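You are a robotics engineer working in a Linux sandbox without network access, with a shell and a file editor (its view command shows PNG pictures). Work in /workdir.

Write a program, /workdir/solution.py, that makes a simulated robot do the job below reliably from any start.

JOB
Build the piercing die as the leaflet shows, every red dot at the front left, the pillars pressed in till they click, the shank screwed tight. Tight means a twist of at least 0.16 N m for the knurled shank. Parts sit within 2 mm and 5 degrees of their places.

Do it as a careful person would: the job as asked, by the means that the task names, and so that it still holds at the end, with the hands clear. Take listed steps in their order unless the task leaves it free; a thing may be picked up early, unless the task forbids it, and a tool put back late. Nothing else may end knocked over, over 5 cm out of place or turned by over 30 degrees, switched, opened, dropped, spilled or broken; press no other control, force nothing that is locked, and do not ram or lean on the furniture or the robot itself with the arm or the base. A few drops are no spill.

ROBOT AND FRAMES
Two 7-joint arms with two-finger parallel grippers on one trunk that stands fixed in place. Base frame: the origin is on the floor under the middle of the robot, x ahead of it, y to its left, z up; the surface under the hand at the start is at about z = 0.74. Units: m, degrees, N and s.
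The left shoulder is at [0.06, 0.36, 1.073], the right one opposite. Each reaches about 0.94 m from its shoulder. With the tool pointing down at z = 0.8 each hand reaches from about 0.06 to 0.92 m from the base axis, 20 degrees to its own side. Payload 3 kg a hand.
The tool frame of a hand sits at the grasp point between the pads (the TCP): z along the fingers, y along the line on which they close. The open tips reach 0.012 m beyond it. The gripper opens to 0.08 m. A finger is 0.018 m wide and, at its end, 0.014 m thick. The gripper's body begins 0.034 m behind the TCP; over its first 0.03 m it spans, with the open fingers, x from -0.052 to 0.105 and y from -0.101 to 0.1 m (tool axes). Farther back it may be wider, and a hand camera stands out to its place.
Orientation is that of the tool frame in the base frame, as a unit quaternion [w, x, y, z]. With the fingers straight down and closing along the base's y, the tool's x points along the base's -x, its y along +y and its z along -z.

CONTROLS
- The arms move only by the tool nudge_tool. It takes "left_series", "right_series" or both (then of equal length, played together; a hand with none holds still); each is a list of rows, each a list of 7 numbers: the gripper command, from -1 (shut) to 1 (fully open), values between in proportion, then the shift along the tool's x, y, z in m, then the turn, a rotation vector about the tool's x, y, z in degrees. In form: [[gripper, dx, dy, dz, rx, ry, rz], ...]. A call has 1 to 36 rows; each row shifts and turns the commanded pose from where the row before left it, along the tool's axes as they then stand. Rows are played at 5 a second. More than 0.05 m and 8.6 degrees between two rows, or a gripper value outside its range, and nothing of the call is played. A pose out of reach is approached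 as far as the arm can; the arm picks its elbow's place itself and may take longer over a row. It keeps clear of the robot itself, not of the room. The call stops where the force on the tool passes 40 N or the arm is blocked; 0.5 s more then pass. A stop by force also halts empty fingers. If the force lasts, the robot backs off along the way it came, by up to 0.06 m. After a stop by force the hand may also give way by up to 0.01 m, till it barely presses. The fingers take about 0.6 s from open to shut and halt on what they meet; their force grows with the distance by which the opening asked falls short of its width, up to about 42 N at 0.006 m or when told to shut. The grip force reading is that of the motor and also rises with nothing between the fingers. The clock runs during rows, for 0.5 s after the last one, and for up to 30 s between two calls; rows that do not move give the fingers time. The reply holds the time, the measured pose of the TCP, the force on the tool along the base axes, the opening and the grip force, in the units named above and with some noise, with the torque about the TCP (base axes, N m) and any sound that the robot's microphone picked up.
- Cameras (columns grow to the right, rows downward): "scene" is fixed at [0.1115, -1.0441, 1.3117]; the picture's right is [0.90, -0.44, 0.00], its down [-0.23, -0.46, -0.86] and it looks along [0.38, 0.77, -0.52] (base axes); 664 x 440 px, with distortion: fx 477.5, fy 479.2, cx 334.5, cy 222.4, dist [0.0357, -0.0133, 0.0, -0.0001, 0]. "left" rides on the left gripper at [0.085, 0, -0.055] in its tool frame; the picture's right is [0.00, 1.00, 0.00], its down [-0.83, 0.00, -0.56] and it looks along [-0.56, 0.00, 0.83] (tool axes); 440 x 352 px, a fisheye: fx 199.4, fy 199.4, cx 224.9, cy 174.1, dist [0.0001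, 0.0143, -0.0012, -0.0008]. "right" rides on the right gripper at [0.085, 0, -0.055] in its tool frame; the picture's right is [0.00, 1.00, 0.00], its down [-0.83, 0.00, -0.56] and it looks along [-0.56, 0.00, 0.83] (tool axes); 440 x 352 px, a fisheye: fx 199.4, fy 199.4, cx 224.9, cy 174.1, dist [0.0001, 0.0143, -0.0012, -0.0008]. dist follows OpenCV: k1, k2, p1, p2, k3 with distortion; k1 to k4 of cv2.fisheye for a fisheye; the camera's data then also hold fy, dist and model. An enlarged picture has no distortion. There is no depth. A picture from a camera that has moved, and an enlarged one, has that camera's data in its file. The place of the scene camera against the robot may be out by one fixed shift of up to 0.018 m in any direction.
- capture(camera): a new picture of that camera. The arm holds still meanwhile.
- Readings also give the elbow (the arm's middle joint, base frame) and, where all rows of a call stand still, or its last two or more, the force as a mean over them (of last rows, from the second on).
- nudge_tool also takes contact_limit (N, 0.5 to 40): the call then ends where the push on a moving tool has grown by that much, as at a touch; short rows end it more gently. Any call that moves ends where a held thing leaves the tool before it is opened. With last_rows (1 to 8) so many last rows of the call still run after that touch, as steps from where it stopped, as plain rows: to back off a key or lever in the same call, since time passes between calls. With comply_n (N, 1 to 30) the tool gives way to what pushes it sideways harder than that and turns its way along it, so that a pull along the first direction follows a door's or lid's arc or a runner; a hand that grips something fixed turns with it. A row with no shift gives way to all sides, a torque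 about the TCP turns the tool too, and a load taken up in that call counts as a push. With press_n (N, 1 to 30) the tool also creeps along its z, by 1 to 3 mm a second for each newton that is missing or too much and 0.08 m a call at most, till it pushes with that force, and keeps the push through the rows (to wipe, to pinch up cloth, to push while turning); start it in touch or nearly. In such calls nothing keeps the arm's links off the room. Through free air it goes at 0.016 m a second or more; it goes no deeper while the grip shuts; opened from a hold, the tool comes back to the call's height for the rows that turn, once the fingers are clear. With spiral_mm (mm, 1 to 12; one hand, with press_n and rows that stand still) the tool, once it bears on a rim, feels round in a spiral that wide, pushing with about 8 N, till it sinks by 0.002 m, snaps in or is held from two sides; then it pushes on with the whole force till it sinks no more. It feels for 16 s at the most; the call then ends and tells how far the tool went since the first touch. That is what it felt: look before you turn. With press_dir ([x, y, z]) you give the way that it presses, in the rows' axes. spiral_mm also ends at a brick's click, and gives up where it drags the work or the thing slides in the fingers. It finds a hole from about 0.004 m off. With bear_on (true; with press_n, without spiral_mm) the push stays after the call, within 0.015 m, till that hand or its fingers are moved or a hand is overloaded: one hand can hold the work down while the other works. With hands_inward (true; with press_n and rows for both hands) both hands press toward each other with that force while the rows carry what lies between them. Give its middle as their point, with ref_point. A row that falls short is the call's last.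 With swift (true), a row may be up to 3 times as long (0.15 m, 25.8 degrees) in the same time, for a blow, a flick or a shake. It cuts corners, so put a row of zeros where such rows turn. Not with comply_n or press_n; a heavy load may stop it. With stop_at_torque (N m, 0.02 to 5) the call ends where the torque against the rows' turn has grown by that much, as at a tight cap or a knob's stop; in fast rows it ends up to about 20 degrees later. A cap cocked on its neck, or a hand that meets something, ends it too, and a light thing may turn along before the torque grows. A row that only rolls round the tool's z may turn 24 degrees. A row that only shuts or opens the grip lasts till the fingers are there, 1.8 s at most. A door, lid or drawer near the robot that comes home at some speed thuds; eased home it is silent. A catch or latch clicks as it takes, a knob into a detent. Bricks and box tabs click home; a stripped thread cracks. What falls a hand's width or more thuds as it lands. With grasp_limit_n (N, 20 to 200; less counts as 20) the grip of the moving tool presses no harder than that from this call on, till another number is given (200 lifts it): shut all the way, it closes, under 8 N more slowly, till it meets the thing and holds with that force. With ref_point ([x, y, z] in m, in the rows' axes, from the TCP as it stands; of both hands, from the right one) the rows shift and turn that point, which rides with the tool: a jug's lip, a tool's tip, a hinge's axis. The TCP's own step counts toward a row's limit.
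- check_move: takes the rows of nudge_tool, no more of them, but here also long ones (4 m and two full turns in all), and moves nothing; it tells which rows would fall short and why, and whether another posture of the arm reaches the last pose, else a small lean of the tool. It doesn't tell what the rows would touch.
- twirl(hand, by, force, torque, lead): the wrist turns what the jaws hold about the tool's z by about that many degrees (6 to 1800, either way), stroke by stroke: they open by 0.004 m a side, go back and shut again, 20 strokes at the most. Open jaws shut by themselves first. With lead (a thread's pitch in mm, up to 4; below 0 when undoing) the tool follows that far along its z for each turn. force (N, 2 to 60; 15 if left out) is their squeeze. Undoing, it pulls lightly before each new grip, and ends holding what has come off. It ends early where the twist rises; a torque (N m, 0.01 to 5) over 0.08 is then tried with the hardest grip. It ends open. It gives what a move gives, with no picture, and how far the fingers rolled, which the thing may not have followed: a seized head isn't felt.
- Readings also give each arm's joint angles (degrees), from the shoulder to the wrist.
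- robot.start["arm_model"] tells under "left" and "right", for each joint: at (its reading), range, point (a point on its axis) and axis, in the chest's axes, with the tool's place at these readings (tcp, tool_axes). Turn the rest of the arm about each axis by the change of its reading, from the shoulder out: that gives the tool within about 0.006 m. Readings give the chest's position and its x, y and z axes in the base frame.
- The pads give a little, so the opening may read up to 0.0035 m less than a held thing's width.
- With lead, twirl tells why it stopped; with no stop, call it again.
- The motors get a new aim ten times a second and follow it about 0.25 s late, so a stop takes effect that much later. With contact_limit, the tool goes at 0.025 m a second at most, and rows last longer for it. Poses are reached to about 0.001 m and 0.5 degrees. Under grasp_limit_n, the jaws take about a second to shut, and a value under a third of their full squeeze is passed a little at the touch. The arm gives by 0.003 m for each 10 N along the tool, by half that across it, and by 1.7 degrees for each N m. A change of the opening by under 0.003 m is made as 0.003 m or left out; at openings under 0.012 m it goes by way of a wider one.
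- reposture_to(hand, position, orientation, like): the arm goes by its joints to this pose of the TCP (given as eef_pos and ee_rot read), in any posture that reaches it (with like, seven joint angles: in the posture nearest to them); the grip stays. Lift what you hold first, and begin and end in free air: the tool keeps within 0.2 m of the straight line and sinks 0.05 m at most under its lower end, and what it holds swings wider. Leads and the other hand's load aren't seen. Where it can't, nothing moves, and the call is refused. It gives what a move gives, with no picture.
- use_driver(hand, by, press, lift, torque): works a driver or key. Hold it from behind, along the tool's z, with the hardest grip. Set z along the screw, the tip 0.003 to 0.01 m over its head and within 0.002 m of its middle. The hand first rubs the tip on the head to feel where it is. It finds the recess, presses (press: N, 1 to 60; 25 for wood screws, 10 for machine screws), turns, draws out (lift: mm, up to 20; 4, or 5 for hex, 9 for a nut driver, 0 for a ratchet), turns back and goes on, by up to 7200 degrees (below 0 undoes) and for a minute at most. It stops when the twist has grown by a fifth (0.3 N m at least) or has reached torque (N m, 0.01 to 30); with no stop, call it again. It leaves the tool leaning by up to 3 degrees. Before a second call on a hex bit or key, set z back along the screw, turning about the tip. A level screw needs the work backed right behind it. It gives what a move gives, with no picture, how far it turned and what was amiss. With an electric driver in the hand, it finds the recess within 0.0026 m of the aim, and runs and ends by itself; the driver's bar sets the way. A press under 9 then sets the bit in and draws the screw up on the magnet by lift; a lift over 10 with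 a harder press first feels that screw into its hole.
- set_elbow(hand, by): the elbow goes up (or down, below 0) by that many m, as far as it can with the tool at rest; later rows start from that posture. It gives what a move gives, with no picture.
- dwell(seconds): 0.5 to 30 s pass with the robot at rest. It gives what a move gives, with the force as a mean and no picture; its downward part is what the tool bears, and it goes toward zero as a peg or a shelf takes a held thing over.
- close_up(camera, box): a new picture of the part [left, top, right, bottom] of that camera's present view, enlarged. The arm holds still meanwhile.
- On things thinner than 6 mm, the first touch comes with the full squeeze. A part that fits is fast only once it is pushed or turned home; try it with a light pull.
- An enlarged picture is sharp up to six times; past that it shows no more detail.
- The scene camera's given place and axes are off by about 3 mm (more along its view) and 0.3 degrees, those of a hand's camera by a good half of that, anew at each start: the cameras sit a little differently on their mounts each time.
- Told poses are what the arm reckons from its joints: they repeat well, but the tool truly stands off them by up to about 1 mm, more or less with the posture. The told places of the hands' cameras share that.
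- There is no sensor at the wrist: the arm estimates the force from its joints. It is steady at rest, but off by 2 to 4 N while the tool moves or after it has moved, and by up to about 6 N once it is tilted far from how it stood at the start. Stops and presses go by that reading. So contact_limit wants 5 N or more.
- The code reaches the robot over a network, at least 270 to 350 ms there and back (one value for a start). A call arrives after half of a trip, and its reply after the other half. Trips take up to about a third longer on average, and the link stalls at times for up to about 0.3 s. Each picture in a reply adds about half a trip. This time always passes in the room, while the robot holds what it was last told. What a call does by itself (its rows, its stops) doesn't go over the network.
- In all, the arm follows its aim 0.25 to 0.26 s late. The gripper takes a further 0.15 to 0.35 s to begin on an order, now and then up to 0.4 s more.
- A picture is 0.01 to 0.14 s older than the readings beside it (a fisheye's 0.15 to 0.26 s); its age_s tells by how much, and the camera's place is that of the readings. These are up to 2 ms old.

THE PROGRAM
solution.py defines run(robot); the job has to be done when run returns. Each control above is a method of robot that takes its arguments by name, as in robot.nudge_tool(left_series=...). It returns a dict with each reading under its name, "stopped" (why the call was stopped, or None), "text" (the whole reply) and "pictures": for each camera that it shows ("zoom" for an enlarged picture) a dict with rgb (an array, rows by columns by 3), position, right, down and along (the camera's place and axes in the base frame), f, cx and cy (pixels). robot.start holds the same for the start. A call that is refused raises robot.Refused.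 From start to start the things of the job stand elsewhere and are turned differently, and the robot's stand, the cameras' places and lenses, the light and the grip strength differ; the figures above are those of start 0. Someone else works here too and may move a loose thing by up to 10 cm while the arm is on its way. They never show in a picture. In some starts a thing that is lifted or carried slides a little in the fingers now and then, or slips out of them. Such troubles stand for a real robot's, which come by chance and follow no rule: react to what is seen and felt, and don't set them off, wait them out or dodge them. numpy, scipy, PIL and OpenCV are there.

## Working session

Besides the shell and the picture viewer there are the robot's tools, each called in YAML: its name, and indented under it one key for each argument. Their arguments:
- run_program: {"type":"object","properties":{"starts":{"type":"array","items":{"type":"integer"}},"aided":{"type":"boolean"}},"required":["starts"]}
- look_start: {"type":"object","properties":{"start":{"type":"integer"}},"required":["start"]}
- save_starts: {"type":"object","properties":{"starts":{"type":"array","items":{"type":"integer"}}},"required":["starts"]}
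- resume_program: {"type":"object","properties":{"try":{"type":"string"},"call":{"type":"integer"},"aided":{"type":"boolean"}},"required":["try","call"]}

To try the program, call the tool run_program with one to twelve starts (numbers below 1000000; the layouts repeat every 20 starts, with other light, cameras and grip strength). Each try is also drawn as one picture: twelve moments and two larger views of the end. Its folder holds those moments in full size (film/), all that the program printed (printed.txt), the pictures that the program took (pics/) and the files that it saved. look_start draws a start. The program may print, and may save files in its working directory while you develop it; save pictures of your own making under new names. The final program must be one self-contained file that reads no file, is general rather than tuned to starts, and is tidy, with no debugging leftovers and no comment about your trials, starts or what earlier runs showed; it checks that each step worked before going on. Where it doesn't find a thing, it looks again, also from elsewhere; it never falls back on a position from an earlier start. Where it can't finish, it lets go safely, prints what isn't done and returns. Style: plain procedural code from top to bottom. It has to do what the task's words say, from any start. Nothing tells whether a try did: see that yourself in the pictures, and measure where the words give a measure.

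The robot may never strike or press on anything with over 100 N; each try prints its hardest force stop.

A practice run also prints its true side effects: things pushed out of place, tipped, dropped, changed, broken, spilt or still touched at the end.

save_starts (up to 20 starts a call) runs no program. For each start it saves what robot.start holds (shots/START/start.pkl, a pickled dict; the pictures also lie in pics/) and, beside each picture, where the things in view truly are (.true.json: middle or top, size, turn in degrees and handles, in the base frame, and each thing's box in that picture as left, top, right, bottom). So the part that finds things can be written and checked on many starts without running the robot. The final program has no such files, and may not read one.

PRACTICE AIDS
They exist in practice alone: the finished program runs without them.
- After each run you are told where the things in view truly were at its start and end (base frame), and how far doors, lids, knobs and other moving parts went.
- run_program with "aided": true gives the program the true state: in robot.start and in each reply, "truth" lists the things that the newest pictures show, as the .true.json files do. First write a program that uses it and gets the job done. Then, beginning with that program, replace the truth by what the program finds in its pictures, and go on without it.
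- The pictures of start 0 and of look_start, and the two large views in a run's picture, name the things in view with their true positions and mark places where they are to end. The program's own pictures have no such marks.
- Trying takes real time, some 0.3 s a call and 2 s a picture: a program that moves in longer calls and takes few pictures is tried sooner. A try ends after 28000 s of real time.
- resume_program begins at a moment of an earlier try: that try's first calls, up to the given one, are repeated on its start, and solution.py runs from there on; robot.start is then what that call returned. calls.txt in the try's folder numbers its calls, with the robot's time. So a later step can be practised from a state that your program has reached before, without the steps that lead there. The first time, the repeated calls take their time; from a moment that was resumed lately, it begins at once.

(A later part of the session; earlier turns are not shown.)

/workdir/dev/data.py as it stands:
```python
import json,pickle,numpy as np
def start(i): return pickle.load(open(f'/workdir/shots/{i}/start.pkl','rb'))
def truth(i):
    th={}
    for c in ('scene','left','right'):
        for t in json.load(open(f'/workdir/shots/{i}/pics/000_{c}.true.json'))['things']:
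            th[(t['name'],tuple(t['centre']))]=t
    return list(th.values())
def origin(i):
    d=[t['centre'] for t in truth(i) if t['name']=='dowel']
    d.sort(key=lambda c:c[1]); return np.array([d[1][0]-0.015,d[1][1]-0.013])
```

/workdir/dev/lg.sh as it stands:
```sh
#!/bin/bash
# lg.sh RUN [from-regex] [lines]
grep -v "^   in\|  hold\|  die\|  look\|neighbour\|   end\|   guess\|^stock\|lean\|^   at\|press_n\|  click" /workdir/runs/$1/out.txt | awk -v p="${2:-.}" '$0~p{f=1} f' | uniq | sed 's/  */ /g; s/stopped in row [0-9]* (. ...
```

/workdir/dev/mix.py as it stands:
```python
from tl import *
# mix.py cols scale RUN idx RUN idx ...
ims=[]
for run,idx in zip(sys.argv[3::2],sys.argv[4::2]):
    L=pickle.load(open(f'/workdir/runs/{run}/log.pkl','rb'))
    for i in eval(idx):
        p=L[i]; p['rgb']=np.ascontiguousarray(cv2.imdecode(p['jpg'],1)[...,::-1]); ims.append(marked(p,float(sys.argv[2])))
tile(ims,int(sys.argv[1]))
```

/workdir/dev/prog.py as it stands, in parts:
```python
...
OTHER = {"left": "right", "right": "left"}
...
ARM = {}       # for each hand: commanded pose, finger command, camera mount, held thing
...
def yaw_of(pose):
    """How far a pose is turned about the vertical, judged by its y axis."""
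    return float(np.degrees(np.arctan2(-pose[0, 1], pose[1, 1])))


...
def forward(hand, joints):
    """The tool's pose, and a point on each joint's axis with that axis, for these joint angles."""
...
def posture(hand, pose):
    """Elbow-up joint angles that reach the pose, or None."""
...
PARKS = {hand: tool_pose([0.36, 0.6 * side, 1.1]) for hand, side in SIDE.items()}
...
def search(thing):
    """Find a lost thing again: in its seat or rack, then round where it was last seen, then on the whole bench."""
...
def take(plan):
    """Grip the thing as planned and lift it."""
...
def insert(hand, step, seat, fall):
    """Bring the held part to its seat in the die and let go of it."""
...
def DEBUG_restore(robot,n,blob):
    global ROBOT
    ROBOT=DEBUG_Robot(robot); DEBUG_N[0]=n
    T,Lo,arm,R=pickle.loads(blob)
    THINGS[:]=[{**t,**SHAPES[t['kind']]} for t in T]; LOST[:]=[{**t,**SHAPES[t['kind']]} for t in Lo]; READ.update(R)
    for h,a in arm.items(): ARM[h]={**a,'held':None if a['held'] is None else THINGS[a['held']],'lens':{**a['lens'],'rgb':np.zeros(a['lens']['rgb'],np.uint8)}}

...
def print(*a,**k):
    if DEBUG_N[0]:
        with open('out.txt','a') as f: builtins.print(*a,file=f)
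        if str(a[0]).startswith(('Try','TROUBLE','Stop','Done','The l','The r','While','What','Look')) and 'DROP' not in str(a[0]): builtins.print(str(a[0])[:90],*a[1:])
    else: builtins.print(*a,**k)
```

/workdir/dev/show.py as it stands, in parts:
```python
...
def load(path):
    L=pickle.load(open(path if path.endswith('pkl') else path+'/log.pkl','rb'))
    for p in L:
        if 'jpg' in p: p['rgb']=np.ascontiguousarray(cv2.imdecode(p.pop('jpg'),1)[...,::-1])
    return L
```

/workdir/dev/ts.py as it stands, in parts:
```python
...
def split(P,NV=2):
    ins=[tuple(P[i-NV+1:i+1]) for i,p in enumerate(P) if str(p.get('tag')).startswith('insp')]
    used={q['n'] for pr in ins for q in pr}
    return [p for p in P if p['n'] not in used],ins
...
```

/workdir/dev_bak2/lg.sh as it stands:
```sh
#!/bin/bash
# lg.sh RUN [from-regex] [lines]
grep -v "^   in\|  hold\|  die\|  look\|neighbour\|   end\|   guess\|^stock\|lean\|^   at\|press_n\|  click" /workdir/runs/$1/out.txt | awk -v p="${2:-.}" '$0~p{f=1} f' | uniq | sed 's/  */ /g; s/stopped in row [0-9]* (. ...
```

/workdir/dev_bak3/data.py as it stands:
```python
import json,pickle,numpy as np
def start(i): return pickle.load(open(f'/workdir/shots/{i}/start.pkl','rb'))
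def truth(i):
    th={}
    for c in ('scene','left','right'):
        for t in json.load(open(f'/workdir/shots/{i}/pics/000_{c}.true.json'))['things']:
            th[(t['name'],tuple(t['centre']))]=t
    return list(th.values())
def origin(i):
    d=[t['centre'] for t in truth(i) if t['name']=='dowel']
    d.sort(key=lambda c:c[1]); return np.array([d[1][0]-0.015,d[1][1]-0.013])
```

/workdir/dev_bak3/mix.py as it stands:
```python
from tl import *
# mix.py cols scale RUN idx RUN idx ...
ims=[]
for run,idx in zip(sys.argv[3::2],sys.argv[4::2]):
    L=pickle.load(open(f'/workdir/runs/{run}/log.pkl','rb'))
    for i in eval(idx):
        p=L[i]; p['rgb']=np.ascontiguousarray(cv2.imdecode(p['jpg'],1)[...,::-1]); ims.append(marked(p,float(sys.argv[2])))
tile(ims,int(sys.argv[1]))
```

run_program:
  starts: [401,403,405,407,408,415,418]

```text
start 401: the program ran to its end; ended at 3757 s after 1872 calls; force stops 0; side effects: none; picture: runs/028_start401/film.png
truly, at the start (base frame, m): dowel middle [0.615, 0.063, 0.775], turned -90.0 degrees; stop collar middle [0.7, -0.015, 0.755], turned -149.0 degrees; pillar spring middle [0.702, -0.68, 0.756], turned 122.0 degrees; dowel middle [0.615, 0.017, 0.775], turned -90.0 degrees; stop collar middle [0.612, 0.343, 0.755], turned 58.0 degrees; pillar spring middle [0.791, -0.474, 0.756], turned 80.0 degrees; small die button middle [0.473, -0.171, 0.753], turned 93.0 degrees; small punch middle [0.681, -0.062, 0.768], turned -172.0 degrees; medium die button middle [0.369, -0.497, 0.753], turned 87.0 degrees; medium punch middle [0.676, -0.155, 0.768], turned -177.0 degrees; large die button middle [0.45, -0.215, 0.753], turned -49.0 degrees; large punch middle [0.367, -0.446, 0.768], turned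 114.0 degrees; die block middle [0.546, 0.038, 0.748], turned 93.0 degrees; stripper plate middle [0.415, -0.034, 0.744], turned -98.0 degrees; punch plate middle [0.425, -0.463, 0.745], turned -92.0 degrees; upper die shoe middle [0.51, -0.426, 0.756], turned -98.0 degrees
truly, at the end (base frame, m): dowel middle [0.56, -0.146, 0.766], turned 0.0 degrees; stop collar middle [0.575, -0.114, 0.779], turned -175.0 degrees; pillar spring middle [0.574, -0.114, 0.818], turned -51.0 degrees; dowel middle [0.586, -0.236, 0.766], turned 15.0 degrees; stop collar middle [0.575, -0.266, 0.779], turned 13.0 degrees; pillar spring middle [0.574, -0.266, 0.818], turned 64.0 degrees; small die button middle [0.575, -0.166, 0.777], turned 117.0 degrees; small punch middle [0.575, -0.166, 0.826], turned -157.0 degrees; medium punch middle [0.575, -0.19, 0.826], turned 102.0 degrees; large die button middle [0.575, -0.215, 0.777], turned -22.0 degrees; large punch middle [0.575, -0.215, 0.826], turned -141.0 degrees; die block middle [0.575, -0.19, 0.772], turned -90.0 degrees; stripper plate middle [0.575, -0.19, 0.798], turned -90.0 degrees; punch plate middle [0.575, -0.19, 0.839], turned -90.0 degrees; upper die shoe middle [0.455, -0.228, 0.756], turned -88.0 degrees; guide pillar middle [0.575, -0.114, 0.811], turned -104.0 degrees
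Trying again, as the small button slipped out of the right hand.
Trying again, as the collar is not where it was.
Trying again, as the upper shoe is not in its place.
Trying again, as there is no way to grip the upper shoe.
Trying again, as there is no way to grip the upper shoe.
Trying again, as there is no way to grip the upper shoe.
Trying again, as there is no way to grip the upper shoe.
TROUBLE the upper shoe could not be brought to its place
Done 3757.0

start 403: the program ran to its end; ended at 1934 s after 955 calls; force stops 1, the hardest at 40 N; side effects: none; picture: runs/028_start403/film.png
truly, at the start (base frame, m): dowel middle [0.665, -0.037, 0.775], turned -90.0 degrees; stop collar middle [0.546, 0.102, 0.755], turned 42.0 degrees; pillar spring middle [0.468, -0.465, 0.756], turned -61.0 degrees; dowel middle [0.665, -0.083, 0.775], turned -90.0 degrees; stop collar middle [0.712, 0.141, 0.755], turned -79.0 degrees; pillar spring middle [0.504, -0.399, 0.756], turned 58.0 degrees; small die button middle [0.411, -0.03, 0.753], turned -68.0 degrees; small punch middle [0.456, -0.374, 0.768], turned -13.0 degrees; medium die button middle [0.444, -0.233, 0.753], turned 52.0 degrees; medium punch middle [0.545, -0.645, 0.768], turned 128.0 degrees; large die button middle [0.469, -0.076, 0.753], turned 165.0 degrees; large punch middle [0.75, -0.391, 0.768], turned 26.0 degrees; die block middle [0.542, -0.023, 0.748], turned -111.0 degrees; stripper plate middle [0.547, 0.212, 0.744], turned -176.0 degrees; punch plate middle [0.681, -0.816, 0.745], turned 156.0 degrees; upper die shoe middle [0.798, -0.631, 0.756], turned 71.0 degrees
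truly, at the end (base frame, m): 
Trying again, as the pillar is not in its place.
TROUBLE the stripper plate could not be brought to its place
Done 1934.2

start 405: the program ran to its end; ended at 2680 s after 1190 calls; force stops 0; side effects: none; picture: runs/028_start405/film.png
truly, at the start (base frame, m): dowel middle [0.715, 0.013, 0.775], turned -90.0 degrees; stop collar middle [0.538, 0.076, 0.755], turned 103.0 degrees; pillar spring middle [0.683, -0.744, 0.756], turned -40.0 degrees; dowel middle [0.715, -0.033, 0.775], turned -90.0 degrees; stop collar middle [0.621, -0.086, 0.755], turned -176.0 degrees; pillar spring middle [0.532, -0.735, 0.756], turned 15.0 degrees; small die button middle [0.762, -0.377, 0.753], turned 158.0 degrees; small punch middle [0.79, -0.587, 0.768], turned -7.0 degrees; medium die button middle [0.477, -0.282, 0.753], turned 78.0 degrees; medium punch middle [0.579, -0.643, 0.768], turned -135.0 degrees; large die button middle [0.763, -0.259, 0.753], turned -18.0 degrees; large punch middle [0.488, -0.656, 0.768], turned 156.0 degrees; die block middle [0.504, 0.205, 0.748], turned -63.0 degrees; stripper plate middle [0.512, -0.096, 0.744], turned -80.0 degrees; punch plate middle [0.526, -0.479, 0.745], turned 96.0 degrees; upper die shoe middle [0.626, -0.515, 0.756], turned -97.0 degrees
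truly, at the end (base frame, m): dowel middle [0.686, -0.286, 0.766], turned -57.0 degrees; stop collar middle [0.675, -0.163, 0.779], turned 90.0 degrees; pillar spring middle [0.674, -0.315, 0.818], turned -144.0 degrees; dowel middle [0.66, -0.196, 0.766], turned -105.0 degrees; stop collar middle [0.675, -0.316, 0.779], turned 108.0 degrees; pillar spring middle [0.674, -0.163, 0.818], turned 90.0 degrees; small die button middle [0.675, -0.216, 0.777], turned -178.0 degrees; small punch middle [0.675, -0.216, 0.825], turned 43.0 degrees; medium die button middle [0.675, -0.24, 0.777], turned 153.0 degrees; medium punch middle [0.675, -0.24, 0.825], turned -14.0 degrees; large die button middle [0.675, -0.265, 0.777], turned 72.0 degrees; large punch middle [0.675, -0.265, 0.825], turned -57.0 degrees; die block middle [0.675, -0.24, 0.772], turned -90.0 degrees; stripper plate middle [0.675, -0.239, 0.798], turned -90.0 degrees; punch plate middle [0.675, -0.24, 0.839], turned -90.0 degrees; upper die shoe middle [0.675, -0.24, 0.86], turned -90.0 degrees
Trying again, as the dowel is not in its place.
Trying again, as the fingers met something beside the spring.
Trying again, as the spring is not in its place.
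Done 2670.7

start 407: the program ran to its end; ended at 1575 s after 739 calls; force stops 0; side effects: none; picture: runs/028_start407/film.png
truly, at the start (base frame, m): dowel middle [0.715, 0.063, 0.775], turned -90.0 degrees; stop collar middle [0.553, 0.112, 0.755], turned -37.0 degrees; pillar spring middle [0.502, -0.214, 0.756], turned 81.0 degrees; dowel middle [0.715, 0.017, 0.775], turned -90.0 degrees; stop collar middle [0.847, 0.22, 0.755], turned -66.0 degrees; pillar spring middle [0.499, -0.585, 0.756], turned -145.0 degrees; small die button middle [0.79, -0.092, 0.753], turned -92.0 degrees; small punch middle [0.808, -0.171, 0.768], turned -153.0 degrees; medium die button middle [0.763, -0.237, 0.753], turned 163.0 degrees; medium punch middle [0.568, -0.75, 0.768], turned -21.0 degrees; large die button middle [0.643, -0.024, 0.753], turned -26.0 degrees; large punch middle [0.674, -0.451, 0.768], turned -13.0 degrees; die block middle [0.565, 0.22, 0.748], turned -32.0 degrees; stripper plate middle [0.513, -0.04, 0.744], turned -135.0 degrees; punch plate middle [0.523, -0.406, 0.745], turned -91.0 degrees; upper die shoe middle [0.606, -0.435, 0.756], turned -87.0 degrees
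truly, at the end (base frame, m): dowel middle [0.686, -0.236, 0.766], turned -110.0 degrees; stop collar middle [0.677, -0.19, 0.795], turned -103.0 degrees; pillar spring middle [0.502, -0.214, 0.756], turned 81.0 degrees; dowel middle [0.66, -0.146, 0.766], turned -106.0 degrees; stop collar middle [0.675, -0.114, 0.779], turned -97.0 degrees; pillar spring middle [0.499, -0.585, 0.756], turned -145.0 degrees; small die button middle [0.675, -0.166, 0.777], turned -60.0 degrees; small punch middle [0.808, -0.171, 0.768], turned -153.0 degrees; medium die button middle [0.676, -0.19, 0.777], turned -123.0 degrees; medium punch middle [0.568, -0.75, 0.768], turned -21.0 degrees; large die button middle [0.676, -0.214, 0.777], turned 17.0 degrees; large punch middle [0.674, -0.451, 0.768], turned -13.0 degrees; die block middle [0.676, -0.19, 0.772], turned -90.0 degrees; stripper plate middle [0.513, -0.04, 0.744], turned -135.0 degrees; punch plate middle [0.523, -0.406, 0.745], turned -91.0 degrees; upper die shoe middle [0.606, -0.435, 0.756], turned -87.0 degrees
Trying again, as the collar is not in its place.
TROUBLE the collar could not be brought to its place
Done 1575.0

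start 408: the program ran to its end; ended at 1737 s after 755 calls; force stops 0; side effects: none; picture: runs/028_start408/film.png
truly, at the start (base frame, m): dowel middle [0.515, 0.163, 0.775], turned -90.0 degrees; stop collar middle [0.612, 0.122, 0.755], turned 162.0 degrees; pillar spring middle [0.263, -0.394, 0.756], turned 2.0 degrees; dowel middle [0.515, 0.117, 0.775], turned -90.0 degrees; stop collar middle [0.447, 0.099, 0.755], turned -19.0 degrees; pillar spring middle [0.503, -0.542, 0.756], turned 93.0 degrees; small die button middle [0.367, 0.032, 0.753], turned 121.0 degrees; small punch middle [0.271, -0.342, 0.768], turned -2.0 degrees; medium die button middle [0.365, -0.528, 0.753], turned 129.0 degrees; medium punch middle [0.57, -0.052, 0.768], turned 34.0 degrees; large die button middle [0.613, -0.272, 0.753], turned 176.0 degrees; large punch middle [0.264, -0.506, 0.768], turned 174.0 degrees; die block middle [0.313, -0.099, 0.748], turned -91.0 degrees; stripper plate middle [0.66, 0.311, 0.744], turned 97.0 degrees; punch plate middle [0.32, -0.34, 0.745], turned -90.0 degrees; upper die shoe middle [0.44, -0.328, 0.756], turned -94.0 degrees
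truly, at the end (base frame, m): dowel middle [0.485, -0.136, 0.766], turned -81.0 degrees; stop collar middle [0.474, -0.166, 0.779], turned 147.0 degrees; pillar spring middle [0.263, -0.394, 0.756], turned 2.0 degrees; dowel middle [0.46, -0.046, 0.766], turned -91.0 degrees; stop collar middle [0.474, -0.014, 0.779], turned 40.0 degrees; pillar spring middle [0.475, -0.015, 0.818], turned -162.0 degrees; small die button middle [0.474, -0.066, 0.777], turned 105.0 degrees; small punch middle [0.271, -0.342, 0.768], turned -2.0 degrees; medium punch middle [0.57, -0.052, 0.768], turned 34.0 degrees; large die button middle [0.474, -0.114, 0.777], turned -107.0 degrees; large punch middle [0.264, -0.506, 0.768], turned 174.0 degrees; die block middle [0.474, -0.09, 0.772], turned -91.0 degrees; stripper plate middle [0.474, -0.09, 0.798], turned -90.0 degrees; punch plate middle [0.32, -0.34, 0.745], turned -90.0 degrees; upper die shoe middle [0.44, -0.328, 0.756], turned -94.0 degrees; guide pillar middle [0.474, -0.166, 0.811], turned -125.0 degrees
Trying again, as the medium button slipped out of the right hand.
Trying again, as the stripper plate is not where it was.
Trying again, as the left hand was stopped on its way: it fell short.
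Trying again, as the left hand was stopped on its way: it fell short.
Trying again, as the left hand was stopped on its way: it fell short.
Trying again, as the left hand was stopped on its way: it fell short.
Trying again, as the left hand was stopped on its way: it fell short.
Trying again, as the left hand was stopped on its way: it fell short.
Trying again, as the left hand was stopped on its way: it fell short.
TROUBLE the spring could not be brought to its place
While withdrawing: the left hand was stopped on its way: it fell short.
Done 1731.9
While withdrawing: the left hand was stopped on its way: it fell short.

start 415: the program ran to its end; ended at 2064 s after 904 calls; force stops 0; side effects: none; picture: runs/028_start415/film.png
truly, at the start (base frame, m): dowel middle [0.615, 0.113, 0.775], turned -90.0 degrees; stop collar middle [0.68, 0.039, 0.755], turned 91.0 degrees; pillar spring middle [0.565, -0.627, 0.756], turned -60.0 degrees; dowel middle [0.615, 0.067, 0.775], turned -90.0 degrees; stop collar middle [0.456, 0.212, 0.755], turned -172.0 degrees; pillar spring middle [0.559, -0.292, 0.756], turned -14.0 degrees; small die button middle [0.51, 0.022, 0.753], turned 21.0 degrees; small punch middle [0.655, -0.261, 0.768], turned -7.0 degrees; medium die button middle [0.683, -0.367, 0.753], turned 119.0 degrees; medium punch middle [0.661, -0.485, 0.768], turned -170.0 degrees; large die button middle [0.669, -0.12, 0.753], turned 67.0 degrees; large punch middle [0.768, -0.501, 0.768], turned 21.0 degrees; die block middle [0.455, 0.33, 0.748], turned 23.0 degrees; stripper plate middle [0.44, 0.121, 0.744], turned 157.0 degrees; punch plate middle [0.406, -0.228, 0.745], turned 78.0 degrees; upper die shoe middle [0.515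, -0.425, 0.756], turned 80.0 degrees
truly, at the end (base frame, m): dowel middle [0.586, -0.186, 0.766], turned -15.0 degrees; stop collar middle [0.575, -0.215, 0.779], turned 91.0 degrees; pillar spring middle [0.575, -0.063, 0.818], turned 0.0 degrees; dowel middle [0.56, -0.096, 0.766], turned 146.0 degrees; stop collar middle [0.576, -0.063, 0.779], turned 155.0 degrees; pillar spring middle [0.574, -0.216, 0.818], turned -74.0 degrees; small die button middle [0.575, -0.116, 0.777], turned 6.0 degrees; small punch middle [0.575, -0.115, 0.825], turned 34.0 degrees; medium die button middle [0.575, -0.14, 0.777], turned -121.0 degrees; medium punch middle [0.575, -0.139, 0.825], turned -80.0 degrees; large die button middle [0.574, -0.165, 0.777], turned 143.0 degrees; large punch middle [0.575, -0.164, 0.825], turned 18.0 degrees; die block middle [0.575, -0.14, 0.772], turned -90.0 degrees; stripper plate middle [0.575, -0.139, 0.798], turned -90.0 degrees; punch plate middle [0.575, -0.139, 0.839], turned -90.0 degrees; upper die shoe middle [0.575, -0.14, 0.86], turned -90.0 degrees
The right arm keeps its posture: it found no way there; nothing moved
Trying again, as the right hand was stopped on its way: it fell short.
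Done 2054.8

start 418: the program ran to its end; ended at 2405 s after 1075 calls; force stops 0; side effects: none; picture: runs/028_start418/film.png
truly, at the start (base frame, m): dowel middle [0.615, 0.013, 0.775], turned -90.0 degrees; stop collar middle [0.433, -0.189, 0.755], turned 16.0 degrees; pillar spring middle [0.401, -0.693, 0.756], turned -170.0 degrees; dowel middle [0.615, -0.033, 0.775], turned -90.0 degrees; stop collar middle [0.692, -0.104, 0.755], turned -106.0 degrees; pillar spring middle [0.413, -0.577, 0.756], turned 97.0 degrees; small die button middle [0.513, -0.064, 0.753], turned 13.0 degrees; small punch middle [0.678, -0.382, 0.768], turned 72.0 degrees; medium die button middle [0.427, -0.251, 0.753], turned 109.0 degrees; medium punch middle [0.736, -0.699, 0.768], turned -131.0 degrees; large die button middle [0.349, -0.356, 0.753], turned 118.0 degrees; large punch middle [0.659, -0.267, 0.768], turned 161.0 degrees; die block middle [0.801, 0.091, 0.748], turned -109.0 degrees; stripper plate middle [0.481, 0.12, 0.744], turned 81.0 degrees; punch plate middle [0.405, -0.403, 0.745], turned 90.0 degrees; upper die shoe middle [0.518, -0.482, 0.756], turned -91.0 degrees
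truly, at the end (base frame, m): dowel middle [0.56, -0.196, 0.766], turned -16.0 degrees; stop collar middle [0.575, -0.316, 0.779], turned -114.0 degrees; pillar spring middle [0.575, -0.165, 0.818], turned -111.0 degrees; dowel middle [0.586, -0.286, 0.766], turned 138.0 degrees; stop collar middle [0.575, -0.164, 0.779], turned -106.0 degrees; pillar spring middle [0.575, -0.316, 0.818], turned 127.0 degrees; small die button middle [0.575, -0.215, 0.777], turned 0.0 degrees; small punch middle [0.575, -0.216, 0.826], turned 118.0 degrees; medium die button middle [0.575, -0.239, 0.777], turned 31.0 degrees; medium punch middle [0.575, -0.24, 0.826], turned 148.0 degrees; large die button middle [0.575, -0.264, 0.777], turned -32.0 degrees; large punch middle [0.575, -0.265, 0.826], turned 69.0 degrees; die block middle [0.575, -0.239, 0.772], turned -90.0 degrees; stripper plate middle [0.575, -0.24, 0.798], turned -90.0 degrees; punch plate middle [0.575, -0.24, 0.839], turned -90.0 degrees; upper die shoe middle [0.575, -0.24, 0.86], turned -90.0 degrees
Trying again, as the dowel slipped out of the right hand.
Done 2396.9
```

```bash
cd /workdir/dev; grep -c DROPPED ../runs/028_*/out.txt | sed 's/.*start//' | tr '\n' ' '; echo; echo 401; ./lg.sh 028_start401 "take upper shoe" 26 140; echo 403; ./lg.sh 028_start403 "take stripper" 14 140; grep "search" ../runs/028_start403/out.txt | tail -2; echo 407; ./lg.sh 028_start407 "take collar" 200 140 | tail -42 | head -22; echo 408;  ./lg.sh 028_start408 "take spring" 22 200
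```

```text
401/out.txt:6 403/out.txt:6 405/out.txt:12 407/out.txt:4 408/out.txt:5 415/out.txt:5 418/out.txt:7 
401
take upper shoe right cost 0.3 grip [ 0. 0. 20.] pitch -0 yaw 82 gap 72 t=1957 pic 293
put ('upper shoe', 0, 0, 104, 136) right 90 0.0 1971.5 296
DROPPED upper shoe [ 575.11 -208.59 898.36 -0.15 0.09 -90.62]
 after upper shoe 0.18 [0.28 0.05 7.31]
Trying again, as the upper shoe is not in its place.
 inspect [ 575. -191. 855.] 0.22 2016.0
 inspect [ 780. -260. 762.] 0.4 2043.9
 inspect [ 576. -121. 898.] 0.14 2094.3
 inspect [ 778. -260. 762.] 0.37 2105.6
 inspect [ 891. -189. 762.] 0.26 2115.7
 inspect [ 895. -271. 762.] 0.28 2126.2
 inspect [ 906. -130. 762.] 0.1 2135.4
 inspect [899. -51. 762.] 0.25 2144.6
 inspect [ 889. -373. 762.] 0.29 2155.8
 inspect [562. -97. 860.] 0.2 2246.5
 inspect [ 779. -257. 762.] 0.39 2265.7
 inspect [ 912. -190. 762.] 0.21 2275.5
 inspect [ 913. -298. 762.] 0.28 2285.7
 inspect [ 928. -124. 762.] 0.32 2294.9
 inspect [920. -53. 762.] 0.29 2304.3
 inspect [ 912. -375. 762.] 0.15 2315.4
 search upper shoe 0.4 [ 826.28 -232.13 816.85 25.24 -0.27 95.39]
Trying again, as there is no way to grip the upper shoe.
 inspect [ 778. -259. 762.] 0.38 2356.1
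 inspect [ 890. -248. 762.] 0.23 2366.0
 inspect [ 886. -168. 762.] 0.26 2375.0
403
take stripper plate right cost 2.3 grip [22. 0. 13.] pitch -0 yaw 4 gap 68 t=1323 pic 206
put ('stripper plate', 0, 0, 54, 136) right 90 0.0 1339.9 209
DROPPED stripper plate [ 642.9 -221.63 892.97 0.52 0.08 -101.98]
Trying again, as DROP stripper plate.
 reposture right [-39. -30. 0. 144. 0. 66. -39.] [-37. -30. -1. 144. -1. 66. -38.] [ 0.9 -0.65 -0.45 -0.11 0.11 0. ] 1382.8 None
 inspect [ 868. -369. 748.] 0.21 1402.3
 inspect [ 993. -167. 748.] 0.15 1411.3
 inspect [974. -88. 748.] 0.25 1419.6
 inspect [1000. -309. 748.] 0.21 1429.3
 inspect [1012. -250. 748.] 0.21 1437.9
 inspect [ 869. -356. 748.] 0.25 1525.9
 inspect [1008. -222. 748.] 0.22 1534.8
 inspect [1002. -144. 748.] 0.16 1543.6
 inspect [1001. -184. 748.] 0.22 1636.0
  search stripper plate 0.25 [ 642.88 -221.65  896.97    0.      0.      0.  ]
  search stripper plate 0.26 [ 642.88 -221.65  900.97    0.      0.      0.  ]
407
take collar right cost 1.9 grip [ 0. 0. 22.] pitch -0 yaw 45 gap 48 t=884 pic 147
 ripple 85 0.012
put ('collar', -76, 0, 24, 136) right 15 0.06 927.1 151
DROPPED collar [ 676.43 -114.68 897.79 0.27 0.16 15.29]
 after collar 0.06 [ 0.08 0.17 65.99]
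Trying again, as the collar is not in its place.
 inspect [ 675. -115. 779.] 0.05 977.3
 inspect [659. -62. 755.] 0.91 1028.6
 search collar 0.91 [658.85 -65.79 740. 0. 0. 0.65]
take collar left cost 4.7 grip [ 0. 0. 22.5] pitch -16 yaw -15 gap 48 t=1029 pic 161
 reposture right [-39. -30. -0. 144. -0. 66. -39.] [-37. -30. -1. 144. -1. 66. -38.] [ 0.48 -0.93 0.33 0.11 0. -0.11] 1055.8 None
 ripple 85 0.017
put ('collar', -76, 0, 24, 136) left -45 0.056 1073.1 164
 after collar 0.42 [-0.4 0.11 0.24]
take collar right cost 11.1 grip [ 5. 0. 22.] pitch -0 yaw 91 gap 48 t=1119 pic 170
 ripple 0 0
put ('collar', 76, 0, 24, 136) right 15 0.06 1164.0 174
DROPPED collar [ 675.94 -206.73 888.51 -0.08 -0.25 38.53]
Trying again, as DROP collar.
 inspect [ 679. -189. 805.] 0.22 1185.8
 inspect [ 682. -191. 805.] 0.29 1212.4
 inspect [ 681. -190. 805.] 0.19 1290.4
408
take spring right cost 1.3 grip [ 0. 0. 22.] pitch -0 yaw -60 gap 48 t=1531 pic 224
 ripple 85 0.492
put ('spring', -76, 0, 62, 136) right 45 0.02 1564.3 228
 after spring 0.4 [ 1.45 -0.94 -3.6 ]
take spring left cost 7.0 grip [ 0. 0. 30.1] pitch -8 yaw -75 gap 48 t=1612 pic 234
 short: ow 8 (row 8: the arm would meet the other arm; short by 0.024 m and 1.0 degrees) | right_eef_pos: [0.3596, -0.6009, 1.0985] | right_force: [-0.2, 0.0, -0.9] | right_torque: [-0.1, 0.01, 0.18] 
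 short: ow 2 (row 2: the arm would meet the other arm; short by 0.02 m and 0.0 degrees) | right_eef_pos: [0.3595, -0.601, 1.0985] | right_force: [0.0, 0.5, -1.1] | right_torque: [-0.15, 0.04, 0.17] | 
Trying again, as the left hand was stopped on its way: it fell short.
 short: w 1 (row 1: the arm would meet the other arm; short by 0.02 m and 0.0 degrees) | right_eef_pos: [0.3595, -0.6009, 1.0985] | right_force: [0.0, 0.7, -1.1] | right_torque: [-0.18, 0.03, 0.18] | 
take spring left cost 7.0 grip [ 0. 0. 30.1] pitch -8 yaw -75 gap 48 t=1643 pic 234
 short: 1 (row 1: the arm would meet the other arm; short by 0.005 m and 0.0 degrees) | right_eef_pos: [0.3595, -0.6009, 1.0985] | right_force: [0.0, 0.6, -1.0] | right_torque: [-0.18, 0.03, 0.17] | r
 short: w 1 (row 1: the arm would meet the other arm; short by 0.02 m and 0.0 degrees) | right_eef_pos: [0.3595, -0.6009, 1.0985] | right_force: [0.0, 0.7, -1.0] | right_torque: [-0.18, 0.03, 0.17] | 
Trying again, as the left hand was stopped on its way: it fell short.
 short: 1 (row 1: the arm would meet the other arm; short by 0.02 m and 0.0 degrees) | right_eef_pos: [0.3595, -0.6009, 1.0985] | right_force: [-0.1, 0.7, -1.1] | right_torque: [-0.19, 0.03, 0.17] | r
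take spring left cost 7.0 grip [ 0. 0. 30.1] pitch -8 yaw -75 gap 48 t=1657 pic 234
 short: 1 (row 1: the arm would meet the other arm; short by 0.005 m and 0.0 degrees) | right_eef_pos: [0.3595, -0.6009, 1.0985] | right_force: [-0.1, 0.6, -1.0] | right_torque: [-0.18, 0.03, 0.16] | 
 short: w 1 (row 1: the arm would meet the other arm; short by 0.02 m and 0.0 degrees) | right_eef_pos: [0.3595, -0.6009, 1.0985] | right_force: [0.0, 0.6, -1.0] | right_torque: [-0.19, 0.04, 0.16] | 
Trying again, as the left hand was stopped on its way: it fell short.
 short: ow 1 (row 1: the arm would meet the other arm; short by 0.02 m and 0.0 degrees) | right_eef_pos: [0.3595, -0.601, 1.0985] | right_force: [0.0, 0.6, -1.0] | right_torque: [-0.18, 0.03, 0.16] | 
take spring left cost 7.0 grip [ 0. 0. 30.1] pitch -8 yaw -75 gap 48 t=1671 pic 234
 short: 1 (row 1: the arm would meet the other arm; short by 0.005 m and 0.0 degrees) | right_eef_pos: [0.3595, -0.6009, 1.0985] | right_force: [0.0, 0.6, -1.1] | right_torque: [-0.18, 0.04, 0.16] | r
 short: 1 (row 1: the arm would meet the other arm; short by 0.02 m and 0.0 degrees) | right_eef_pos: [0.3595, -0.6009, 1.0985] | right_force: [-0.1, 0.7, -1.0] | right_torque: [-0.18, 0.03, 0.16] | r
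```

```bash
cd /workdir/dev; cat > idx.py <<'E'
import sys,pickle
L=pickle.load(open(f'/workdir/runs/{sys.argv[1]}/log.pkl','rb'))
print([(p['n'],round(p['time']),str(p.get('tag'))[:4]) for p in L if float(sys.argv[2])<=p['time']<=float(sys.argv[3])])
E
python3 idx.py 028_start401 1975 2030; python3 idx.py 028_start403 1340 1380; python3 idx.py 028_start407 1165 1215; python3 mix.py 6 .68 028_start401 "[297,298,301,302,303]" 028_start403 "[209,210,211,212]" 028_start407 "[174,175,178]"; grep "right" ../runs/028_start403/moves.txt | awk '$1>1338 && $1<1385' | cut -c1-230 | head; grep -h "passed its" ../runs/028_start403/moves.txt | cut -c1-230
```

```text
[(296, 1979, 'None'), (297, 1982, 'afte'), (298, 1995, 'None'), (299, 2005, 'None'), (300, 2016, 'insp'), (301, 2028, 'None'), (302, 2028, 'None')]
[(209, 1363, 'None'), (210, 1363, 'None'), (211, 1374, 'None'), (212, 1374, 'None')]
[(174, 1177, 'None'), (175, 1177, 'None'), (176, 1180, 'None'), (177, 1183, 'None'), (178, 1186, 'insp'), (179, 1192, 'None'), (180, 1192, 'None'), (181, 1196, 'None'), (182, 1196, 'None'), (183, 1199, 'None'), (184, 1199, 'None'), (185, 1203, 'None'), (186, 1203, 'None'), (187, 1206, 'None'), (188, 1210, 'None'), (189, 1212, 'insp')]
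1339.9 right {} err [-0.1 -0.2 -0.2] [-0.1  0.1  0. ] F [-1.1, 1.2, -4.3] T [-0.12, -0.08, -0.28] w 0.0498 q [ 34  60  23  75 -26  50  59]  {}
1350.5 right {} err [ 0.  -0.1  0. ] [-0.1  0.1  0.1] F [0.3, -0.5, 1.1] T [0.13, 0.01, -0.14] w 0.0717 q [-30  27  43 117 -26  45 -49]  {}
1352.9 right {} err [ 0.1 -0.7 -0.6] [-0.1  0.1  0.1] F [-2.2, 1.2, 1.2] T [-0.14, -0.26, -0.14] w 0.0717 q [-37  16  52 113 -15  58 -56]  {}
1357.6 right {} err [-0.4  0.7  1.7] [0.2 0.  0.2] F [-0.8, 2.4, 0.9] T [-0.24, -0.09, -0.22] w 0.0797 q [-65 -33  24 144  14  68 -50]  {}
1362.9 right {} err [-0.5  1.1 -0.6] [ 0.  -0.2  0. ] F [0.2, -0.6, 0.9] T [0.04, -0.12, -0.02] w 0.0797 q [-21  37  47  76 -22  87  24]  {}
1369.1 right {} err [ 0.5 -0.6  1.7] [ 0.1  0.3 -0. ] F [-0.2, 1.2, 1.2] T [-0.04, 0.02, -0.16] w 0.0797 q [-68 -33  26 143  15  68 -51]  {}
1374.5 right {} err [-0.6  1.1  1.9] [-0.1 -0.1 -0. ] F [-1.6, 0.0, 0.6] T [0.05, -0.3, -0.1] w 0.0797 q [-12  48  42  54 -26  96  21]  {}
1380.9 right {} err [ 1.2 -1.4 -0.2] [-0.1  0.1 -0.1] F [1.3, 0.1, 0.1] T [0.03, 0.16, -0.13] w 0.0797 q [-69 -34  27 143  16  68 -52]  {}
920.6 right {'press_n': 30, 'press_dir': [-0.00042599354237956005, -0.0023779078713403647, 0.9999970820375708]} err [ 1.4 -0.3  2.5] [ 0.2 -0.  -0.2] F [-2.9, 1.3, -0.6] T [-0.13, -0.15, -0.16] w 0.018 q [  0  25  14 120 -10  36  
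```

View /tmp/a.png

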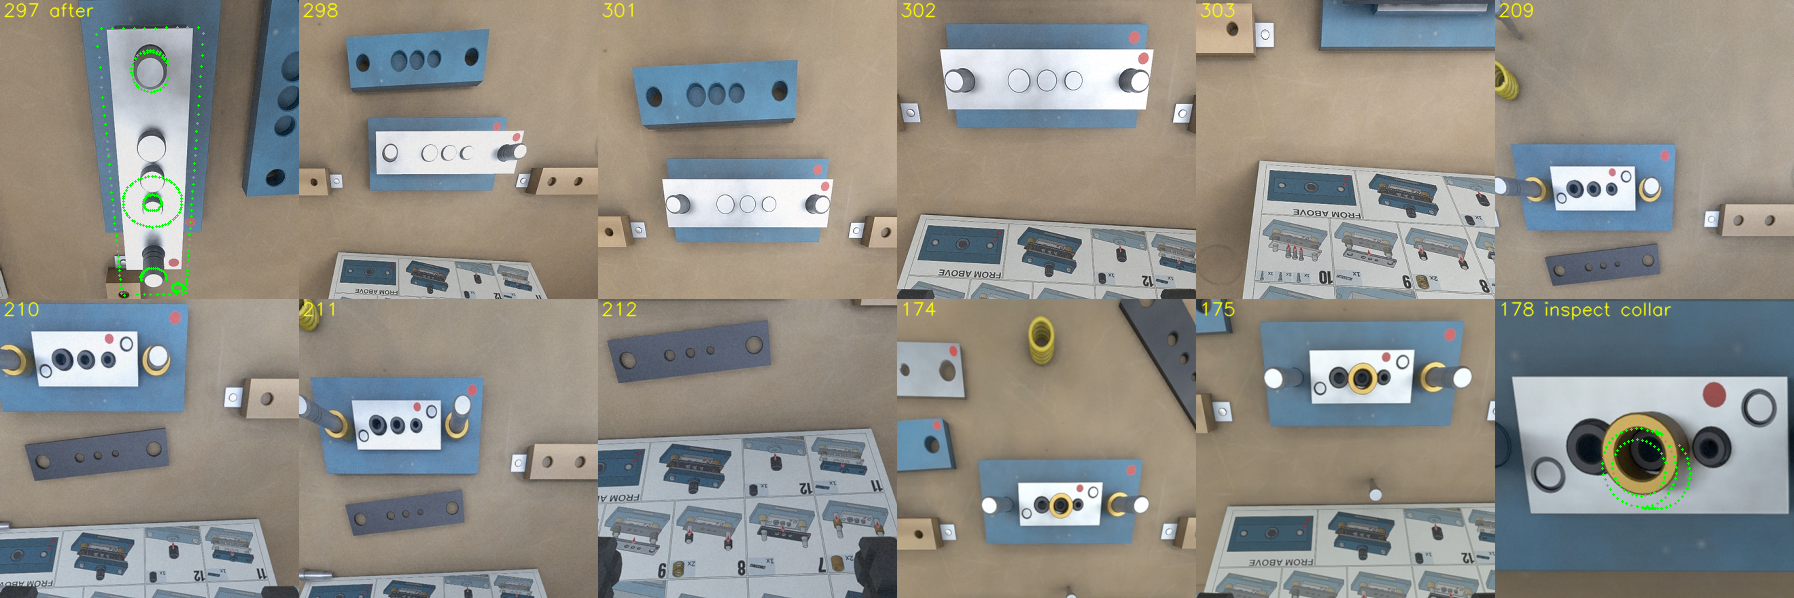

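```bash
cd /workdir/runs; python3 - <<'E'
import glob,re
for f in sorted(glob.glob('02[1-8]_*/out.txt')):
    L=open(f).read().split('\n'); last=None
    for i,l in enumerate(L):
        if l.startswith('take'): take=l
        if l.startswith(('put','set down','hand over')): last=l
        if 'left the tool' in l and 'short' not in l:
            t=float(l.split()[0]); nxt=' '.join(L[i+1:i+4]); m=re.search(r'array\(\[([^\]]*)\]',nxt)
            e=re.search(r'err (\[[^\]]*\])',l).group(1)
            print(f.split('/')[0][-7:],' '.join(take.split()[1:3]),'| z',m and m.group(1).split(',')[2].strip(),'togo',re.sub(' +',' ',e),re.search(r"heard.*",l) and re.search(r"heard.*",l).group(0)[:30])
E
grep -h "slid?" 027_*/out.txt | wc -l
```

```text
8Traceback (most recent call last):
  File "<stdin>", line 10, in <module>
NameError: name 'take' is not defined
```

```bash
cd /workdir/runs; python3 - <<'E'
import glob,re
for f in sorted(glob.glob('02[1-8]_*/out.txt')):
    L=open(f).read().split('\n'); take='take ? ?'
    for i,l in enumerate(L):
        if l.startswith('take'): take=l
        if 'left the tool' in l and 'short' not in l and 'err' in l:
            t=float(l.split()[0]); nxt=' '.join(L[i+1:i+4]); m=re.search(r'array\(\[([^\]]*)\]',nxt)
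            e=re.search(r'err (\[[^\]]*\])',l).group(1)
            print(f.split('/')[0][-7:],' '.join(take.split()[1:3]),'| z',m and m.group(1).split(',')[2].strip(),'togo',re.sub(' +',' ',e),'thud'*('thud' in l))
E
```

```text
_start3 ? ? | z 788.69 togo [ -52.1 441.2 -117.5] 
_start3 ? ? | z 810.6 togo [ -87.2 -152.1 -95.4] 
_start5 ? ? | z 782.25 togo [-0.1 0. -0.1] 
_start5 ? ? | z 819.21 togo [ -34.1 -237.9 -86.8] 
tart118 large button | z 764.21 togo [-111.9 -55.6 -37.8] 
tart118 large button | z 810.15 togo [ 5.3 -21.4 -5.5] 
tart118 stripper plate | z 782.26 togo [ -58.2 274. -116.8] 
tart118 medium punch | z 756.12 togo [ 160.5 -365.3 -109.9] 
tart124 pillar left | z 782.65 togo [ 42.4 260.2 -3.4] 
tart124 pillar left | z 798.64 togo [ 36.9 149.2 12.6] 
tart313 dowel right | z 786.11 togo [30.3 67.9 0.1] 
tart313 medium button | z 780.44 togo [-74.3 -75.3 -21.6] 
tart313 punch plate | z 755.87 togo [ 0.1 -0.2 -0.9] 
tart313 punch plate | z 779.93 togo [-118.4 -236.8 -118.1] 
tart313 medium punch | z 835.46 togo [ 62.5 -35.3 -30.5] 
tart317 pillar left | z 746. togo [ 0.7 0.8 -0.9] 
tart317 pillar right | z 794.2 togo [119.5 145. -20.4] thud
tart317 punch plate | z 890.15 togo [-104.6 -166.4 -7.9] thud
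tart317 shank right | z 785.73 togo [ 1.1 -0.3 3.7] 
tart401 small button | z 796.3 togo [-53.8 -1.2 -5.7] 
tart408 medium button | z 777.25 togo [ -50. -372.1 -24.7] 
tart418 dowel left | z 805.71 togo [-70.9 217.9 12.7] 
```

```bash
cd /workdir/dev; cat > /tmp/c.py <<'E'
import sys; sys.path.insert(0,'/workdir/dev')
from tl import *
import glob,re
S=pickle.load(open('/workdir/runs/028_start408/states.pkl','rb')); DEBUG_restore(None,0,S[0][-1])
def pts(h,q):
    T,P,_=forward(h,np.array(q,float)); el=P[3]; w=P[5]
    return T,P
out=[]
for f in sorted(glob.glob('/workdir/runs/02[4-8]_*/moves.txt')):
    q={}
    for l in open(f):
        m=re.search(r'^(\S+) (left|right) .* q \[([^\]]*)\]',l)
        if not m: continue
        h=m.group(2); q[h]=[int(x) for x in m.group(3).split()]
        T,P=pts(h,q[h]); w=T[:3,3]-.207*T[:3,2]; o=OTHER[h]
        out.append((round(norm((w-ARM[o]['points'][0])[:2]),3),round(norm((w-PARKS[o][:3,3])[:2]),3),f.split('/')[-2][-3:],m.group(1),h[0],(T[:3,3]*1000).round().astype(int).tolist(),round(yaw_of(T))))
seen=set()
for key in (0,1):
    n=0
    for o in sorted(out,key=lambda o:o[key]):
        k=(key,o[2],round(float(o[3])/150))
        if k in seen: continue
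        seen.add(k); print(key,*o); n+=1
        if n>6: break
s=[s for s in S if s[0]==12][0]; DEBUG_restore(None,0,s[-1])
print(ARM['right']['points'][0], forward('right',posture('right',PARKS['right']))[1].round(2))
E
python3 /tmp/c.py; grep " left " ../runs/028_start408/moves.txt | awk '$1>1605 && $1<1645' | cut -c1-200
```

```text
0 0.231 0.267 418 808.9 l [346, -357, 842] -16
0 0.236 0.24 311 1035.3 l [293, -366, 744] 91
0 0.24 0.263 408 1638.2 l [311, -370, 859] -73
0 0.242 0.262 408 1726.2 l [310, -371, 882] -72
0 0.246 0.233 319 1071.4 l [305, -429, 773] -91
0 0.248 0.348 309 400.4 l [284, -256, 829] -75
0 0.26 0.273 200 855.9 l [340, -349, 788] -45
1 0.246 0.233 319 1071.4 l [305, -429, 773] -91
1 0.242 0.237 311 1033.3 l [300, -369, 750] 92
1 0.277 0.253 418 870.0 l [335, -347, 822] -5
1 0.242 0.262 408 1640.0 l [310, -371, 882] -72
1 0.242 0.262 408 1726.2 l [310, -371, 882] -72
1 0.294 0.266 200 801.6 l [381, -342, 756] -16
1 0.231 0.267 418 808.9 l [346, -357, 842] -16
[ 0.0601 -0.3601  1.0731] [[ 0.06 -0.36  1.07]
 [ 0.06 -0.36  1.07]
 [-0.06 -0.26  1.35]
 [-0.01 -0.3   1.39]
 [ 0.29 -0.54  1.31]
 [ 0.29 -0.54  1.31]
 [ 0.36 -0.6   1.2 ]]
1634.9 left {} err [219.2 189.   64.6] [ -2.6   1.8 -14.5] F [0.0, 0.0, 1.0] T [0.02, 0.13, -0.02] w 0.0479 q [ 21  42  39  93 -33  50  11]  {}
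1638.2 left {} err [36.  21.2 15.1] [-0.3  0.3 -2.2] F [-0.1, 0.4, 1.6] T [0.15, 0.13, -0.02] w 0.0479 q [ 35  70  60  71 -64  64  24]  {}
1640.0 left {} err [   0.3   -0.1 -219.1] [ 0. -0.  0.] F [-0.9, 0.4, 1.6] T [0.06, -0.07, -0.13] w 0.0479 q [ 30  81  79  70 -81  76  27]  {}
1641.8 left {} err [0.2 0.1 0. ] [ 0. -0.  0.] F [-0.8, 0.4, 1.6] T [0.07, -0.06, -0.16] w 0.058 q [ 30  81  79  70 -81  76  27]  {}
1642.8 left {} err [   0.2    0.1 -139.1] [ 0. -0.  0.] F [-0.8, 0.4, 1.7] T [0.05, -0.07, -0.15] w 0.058 q [ 30  81  79  70 -81  76  27]  {}
```

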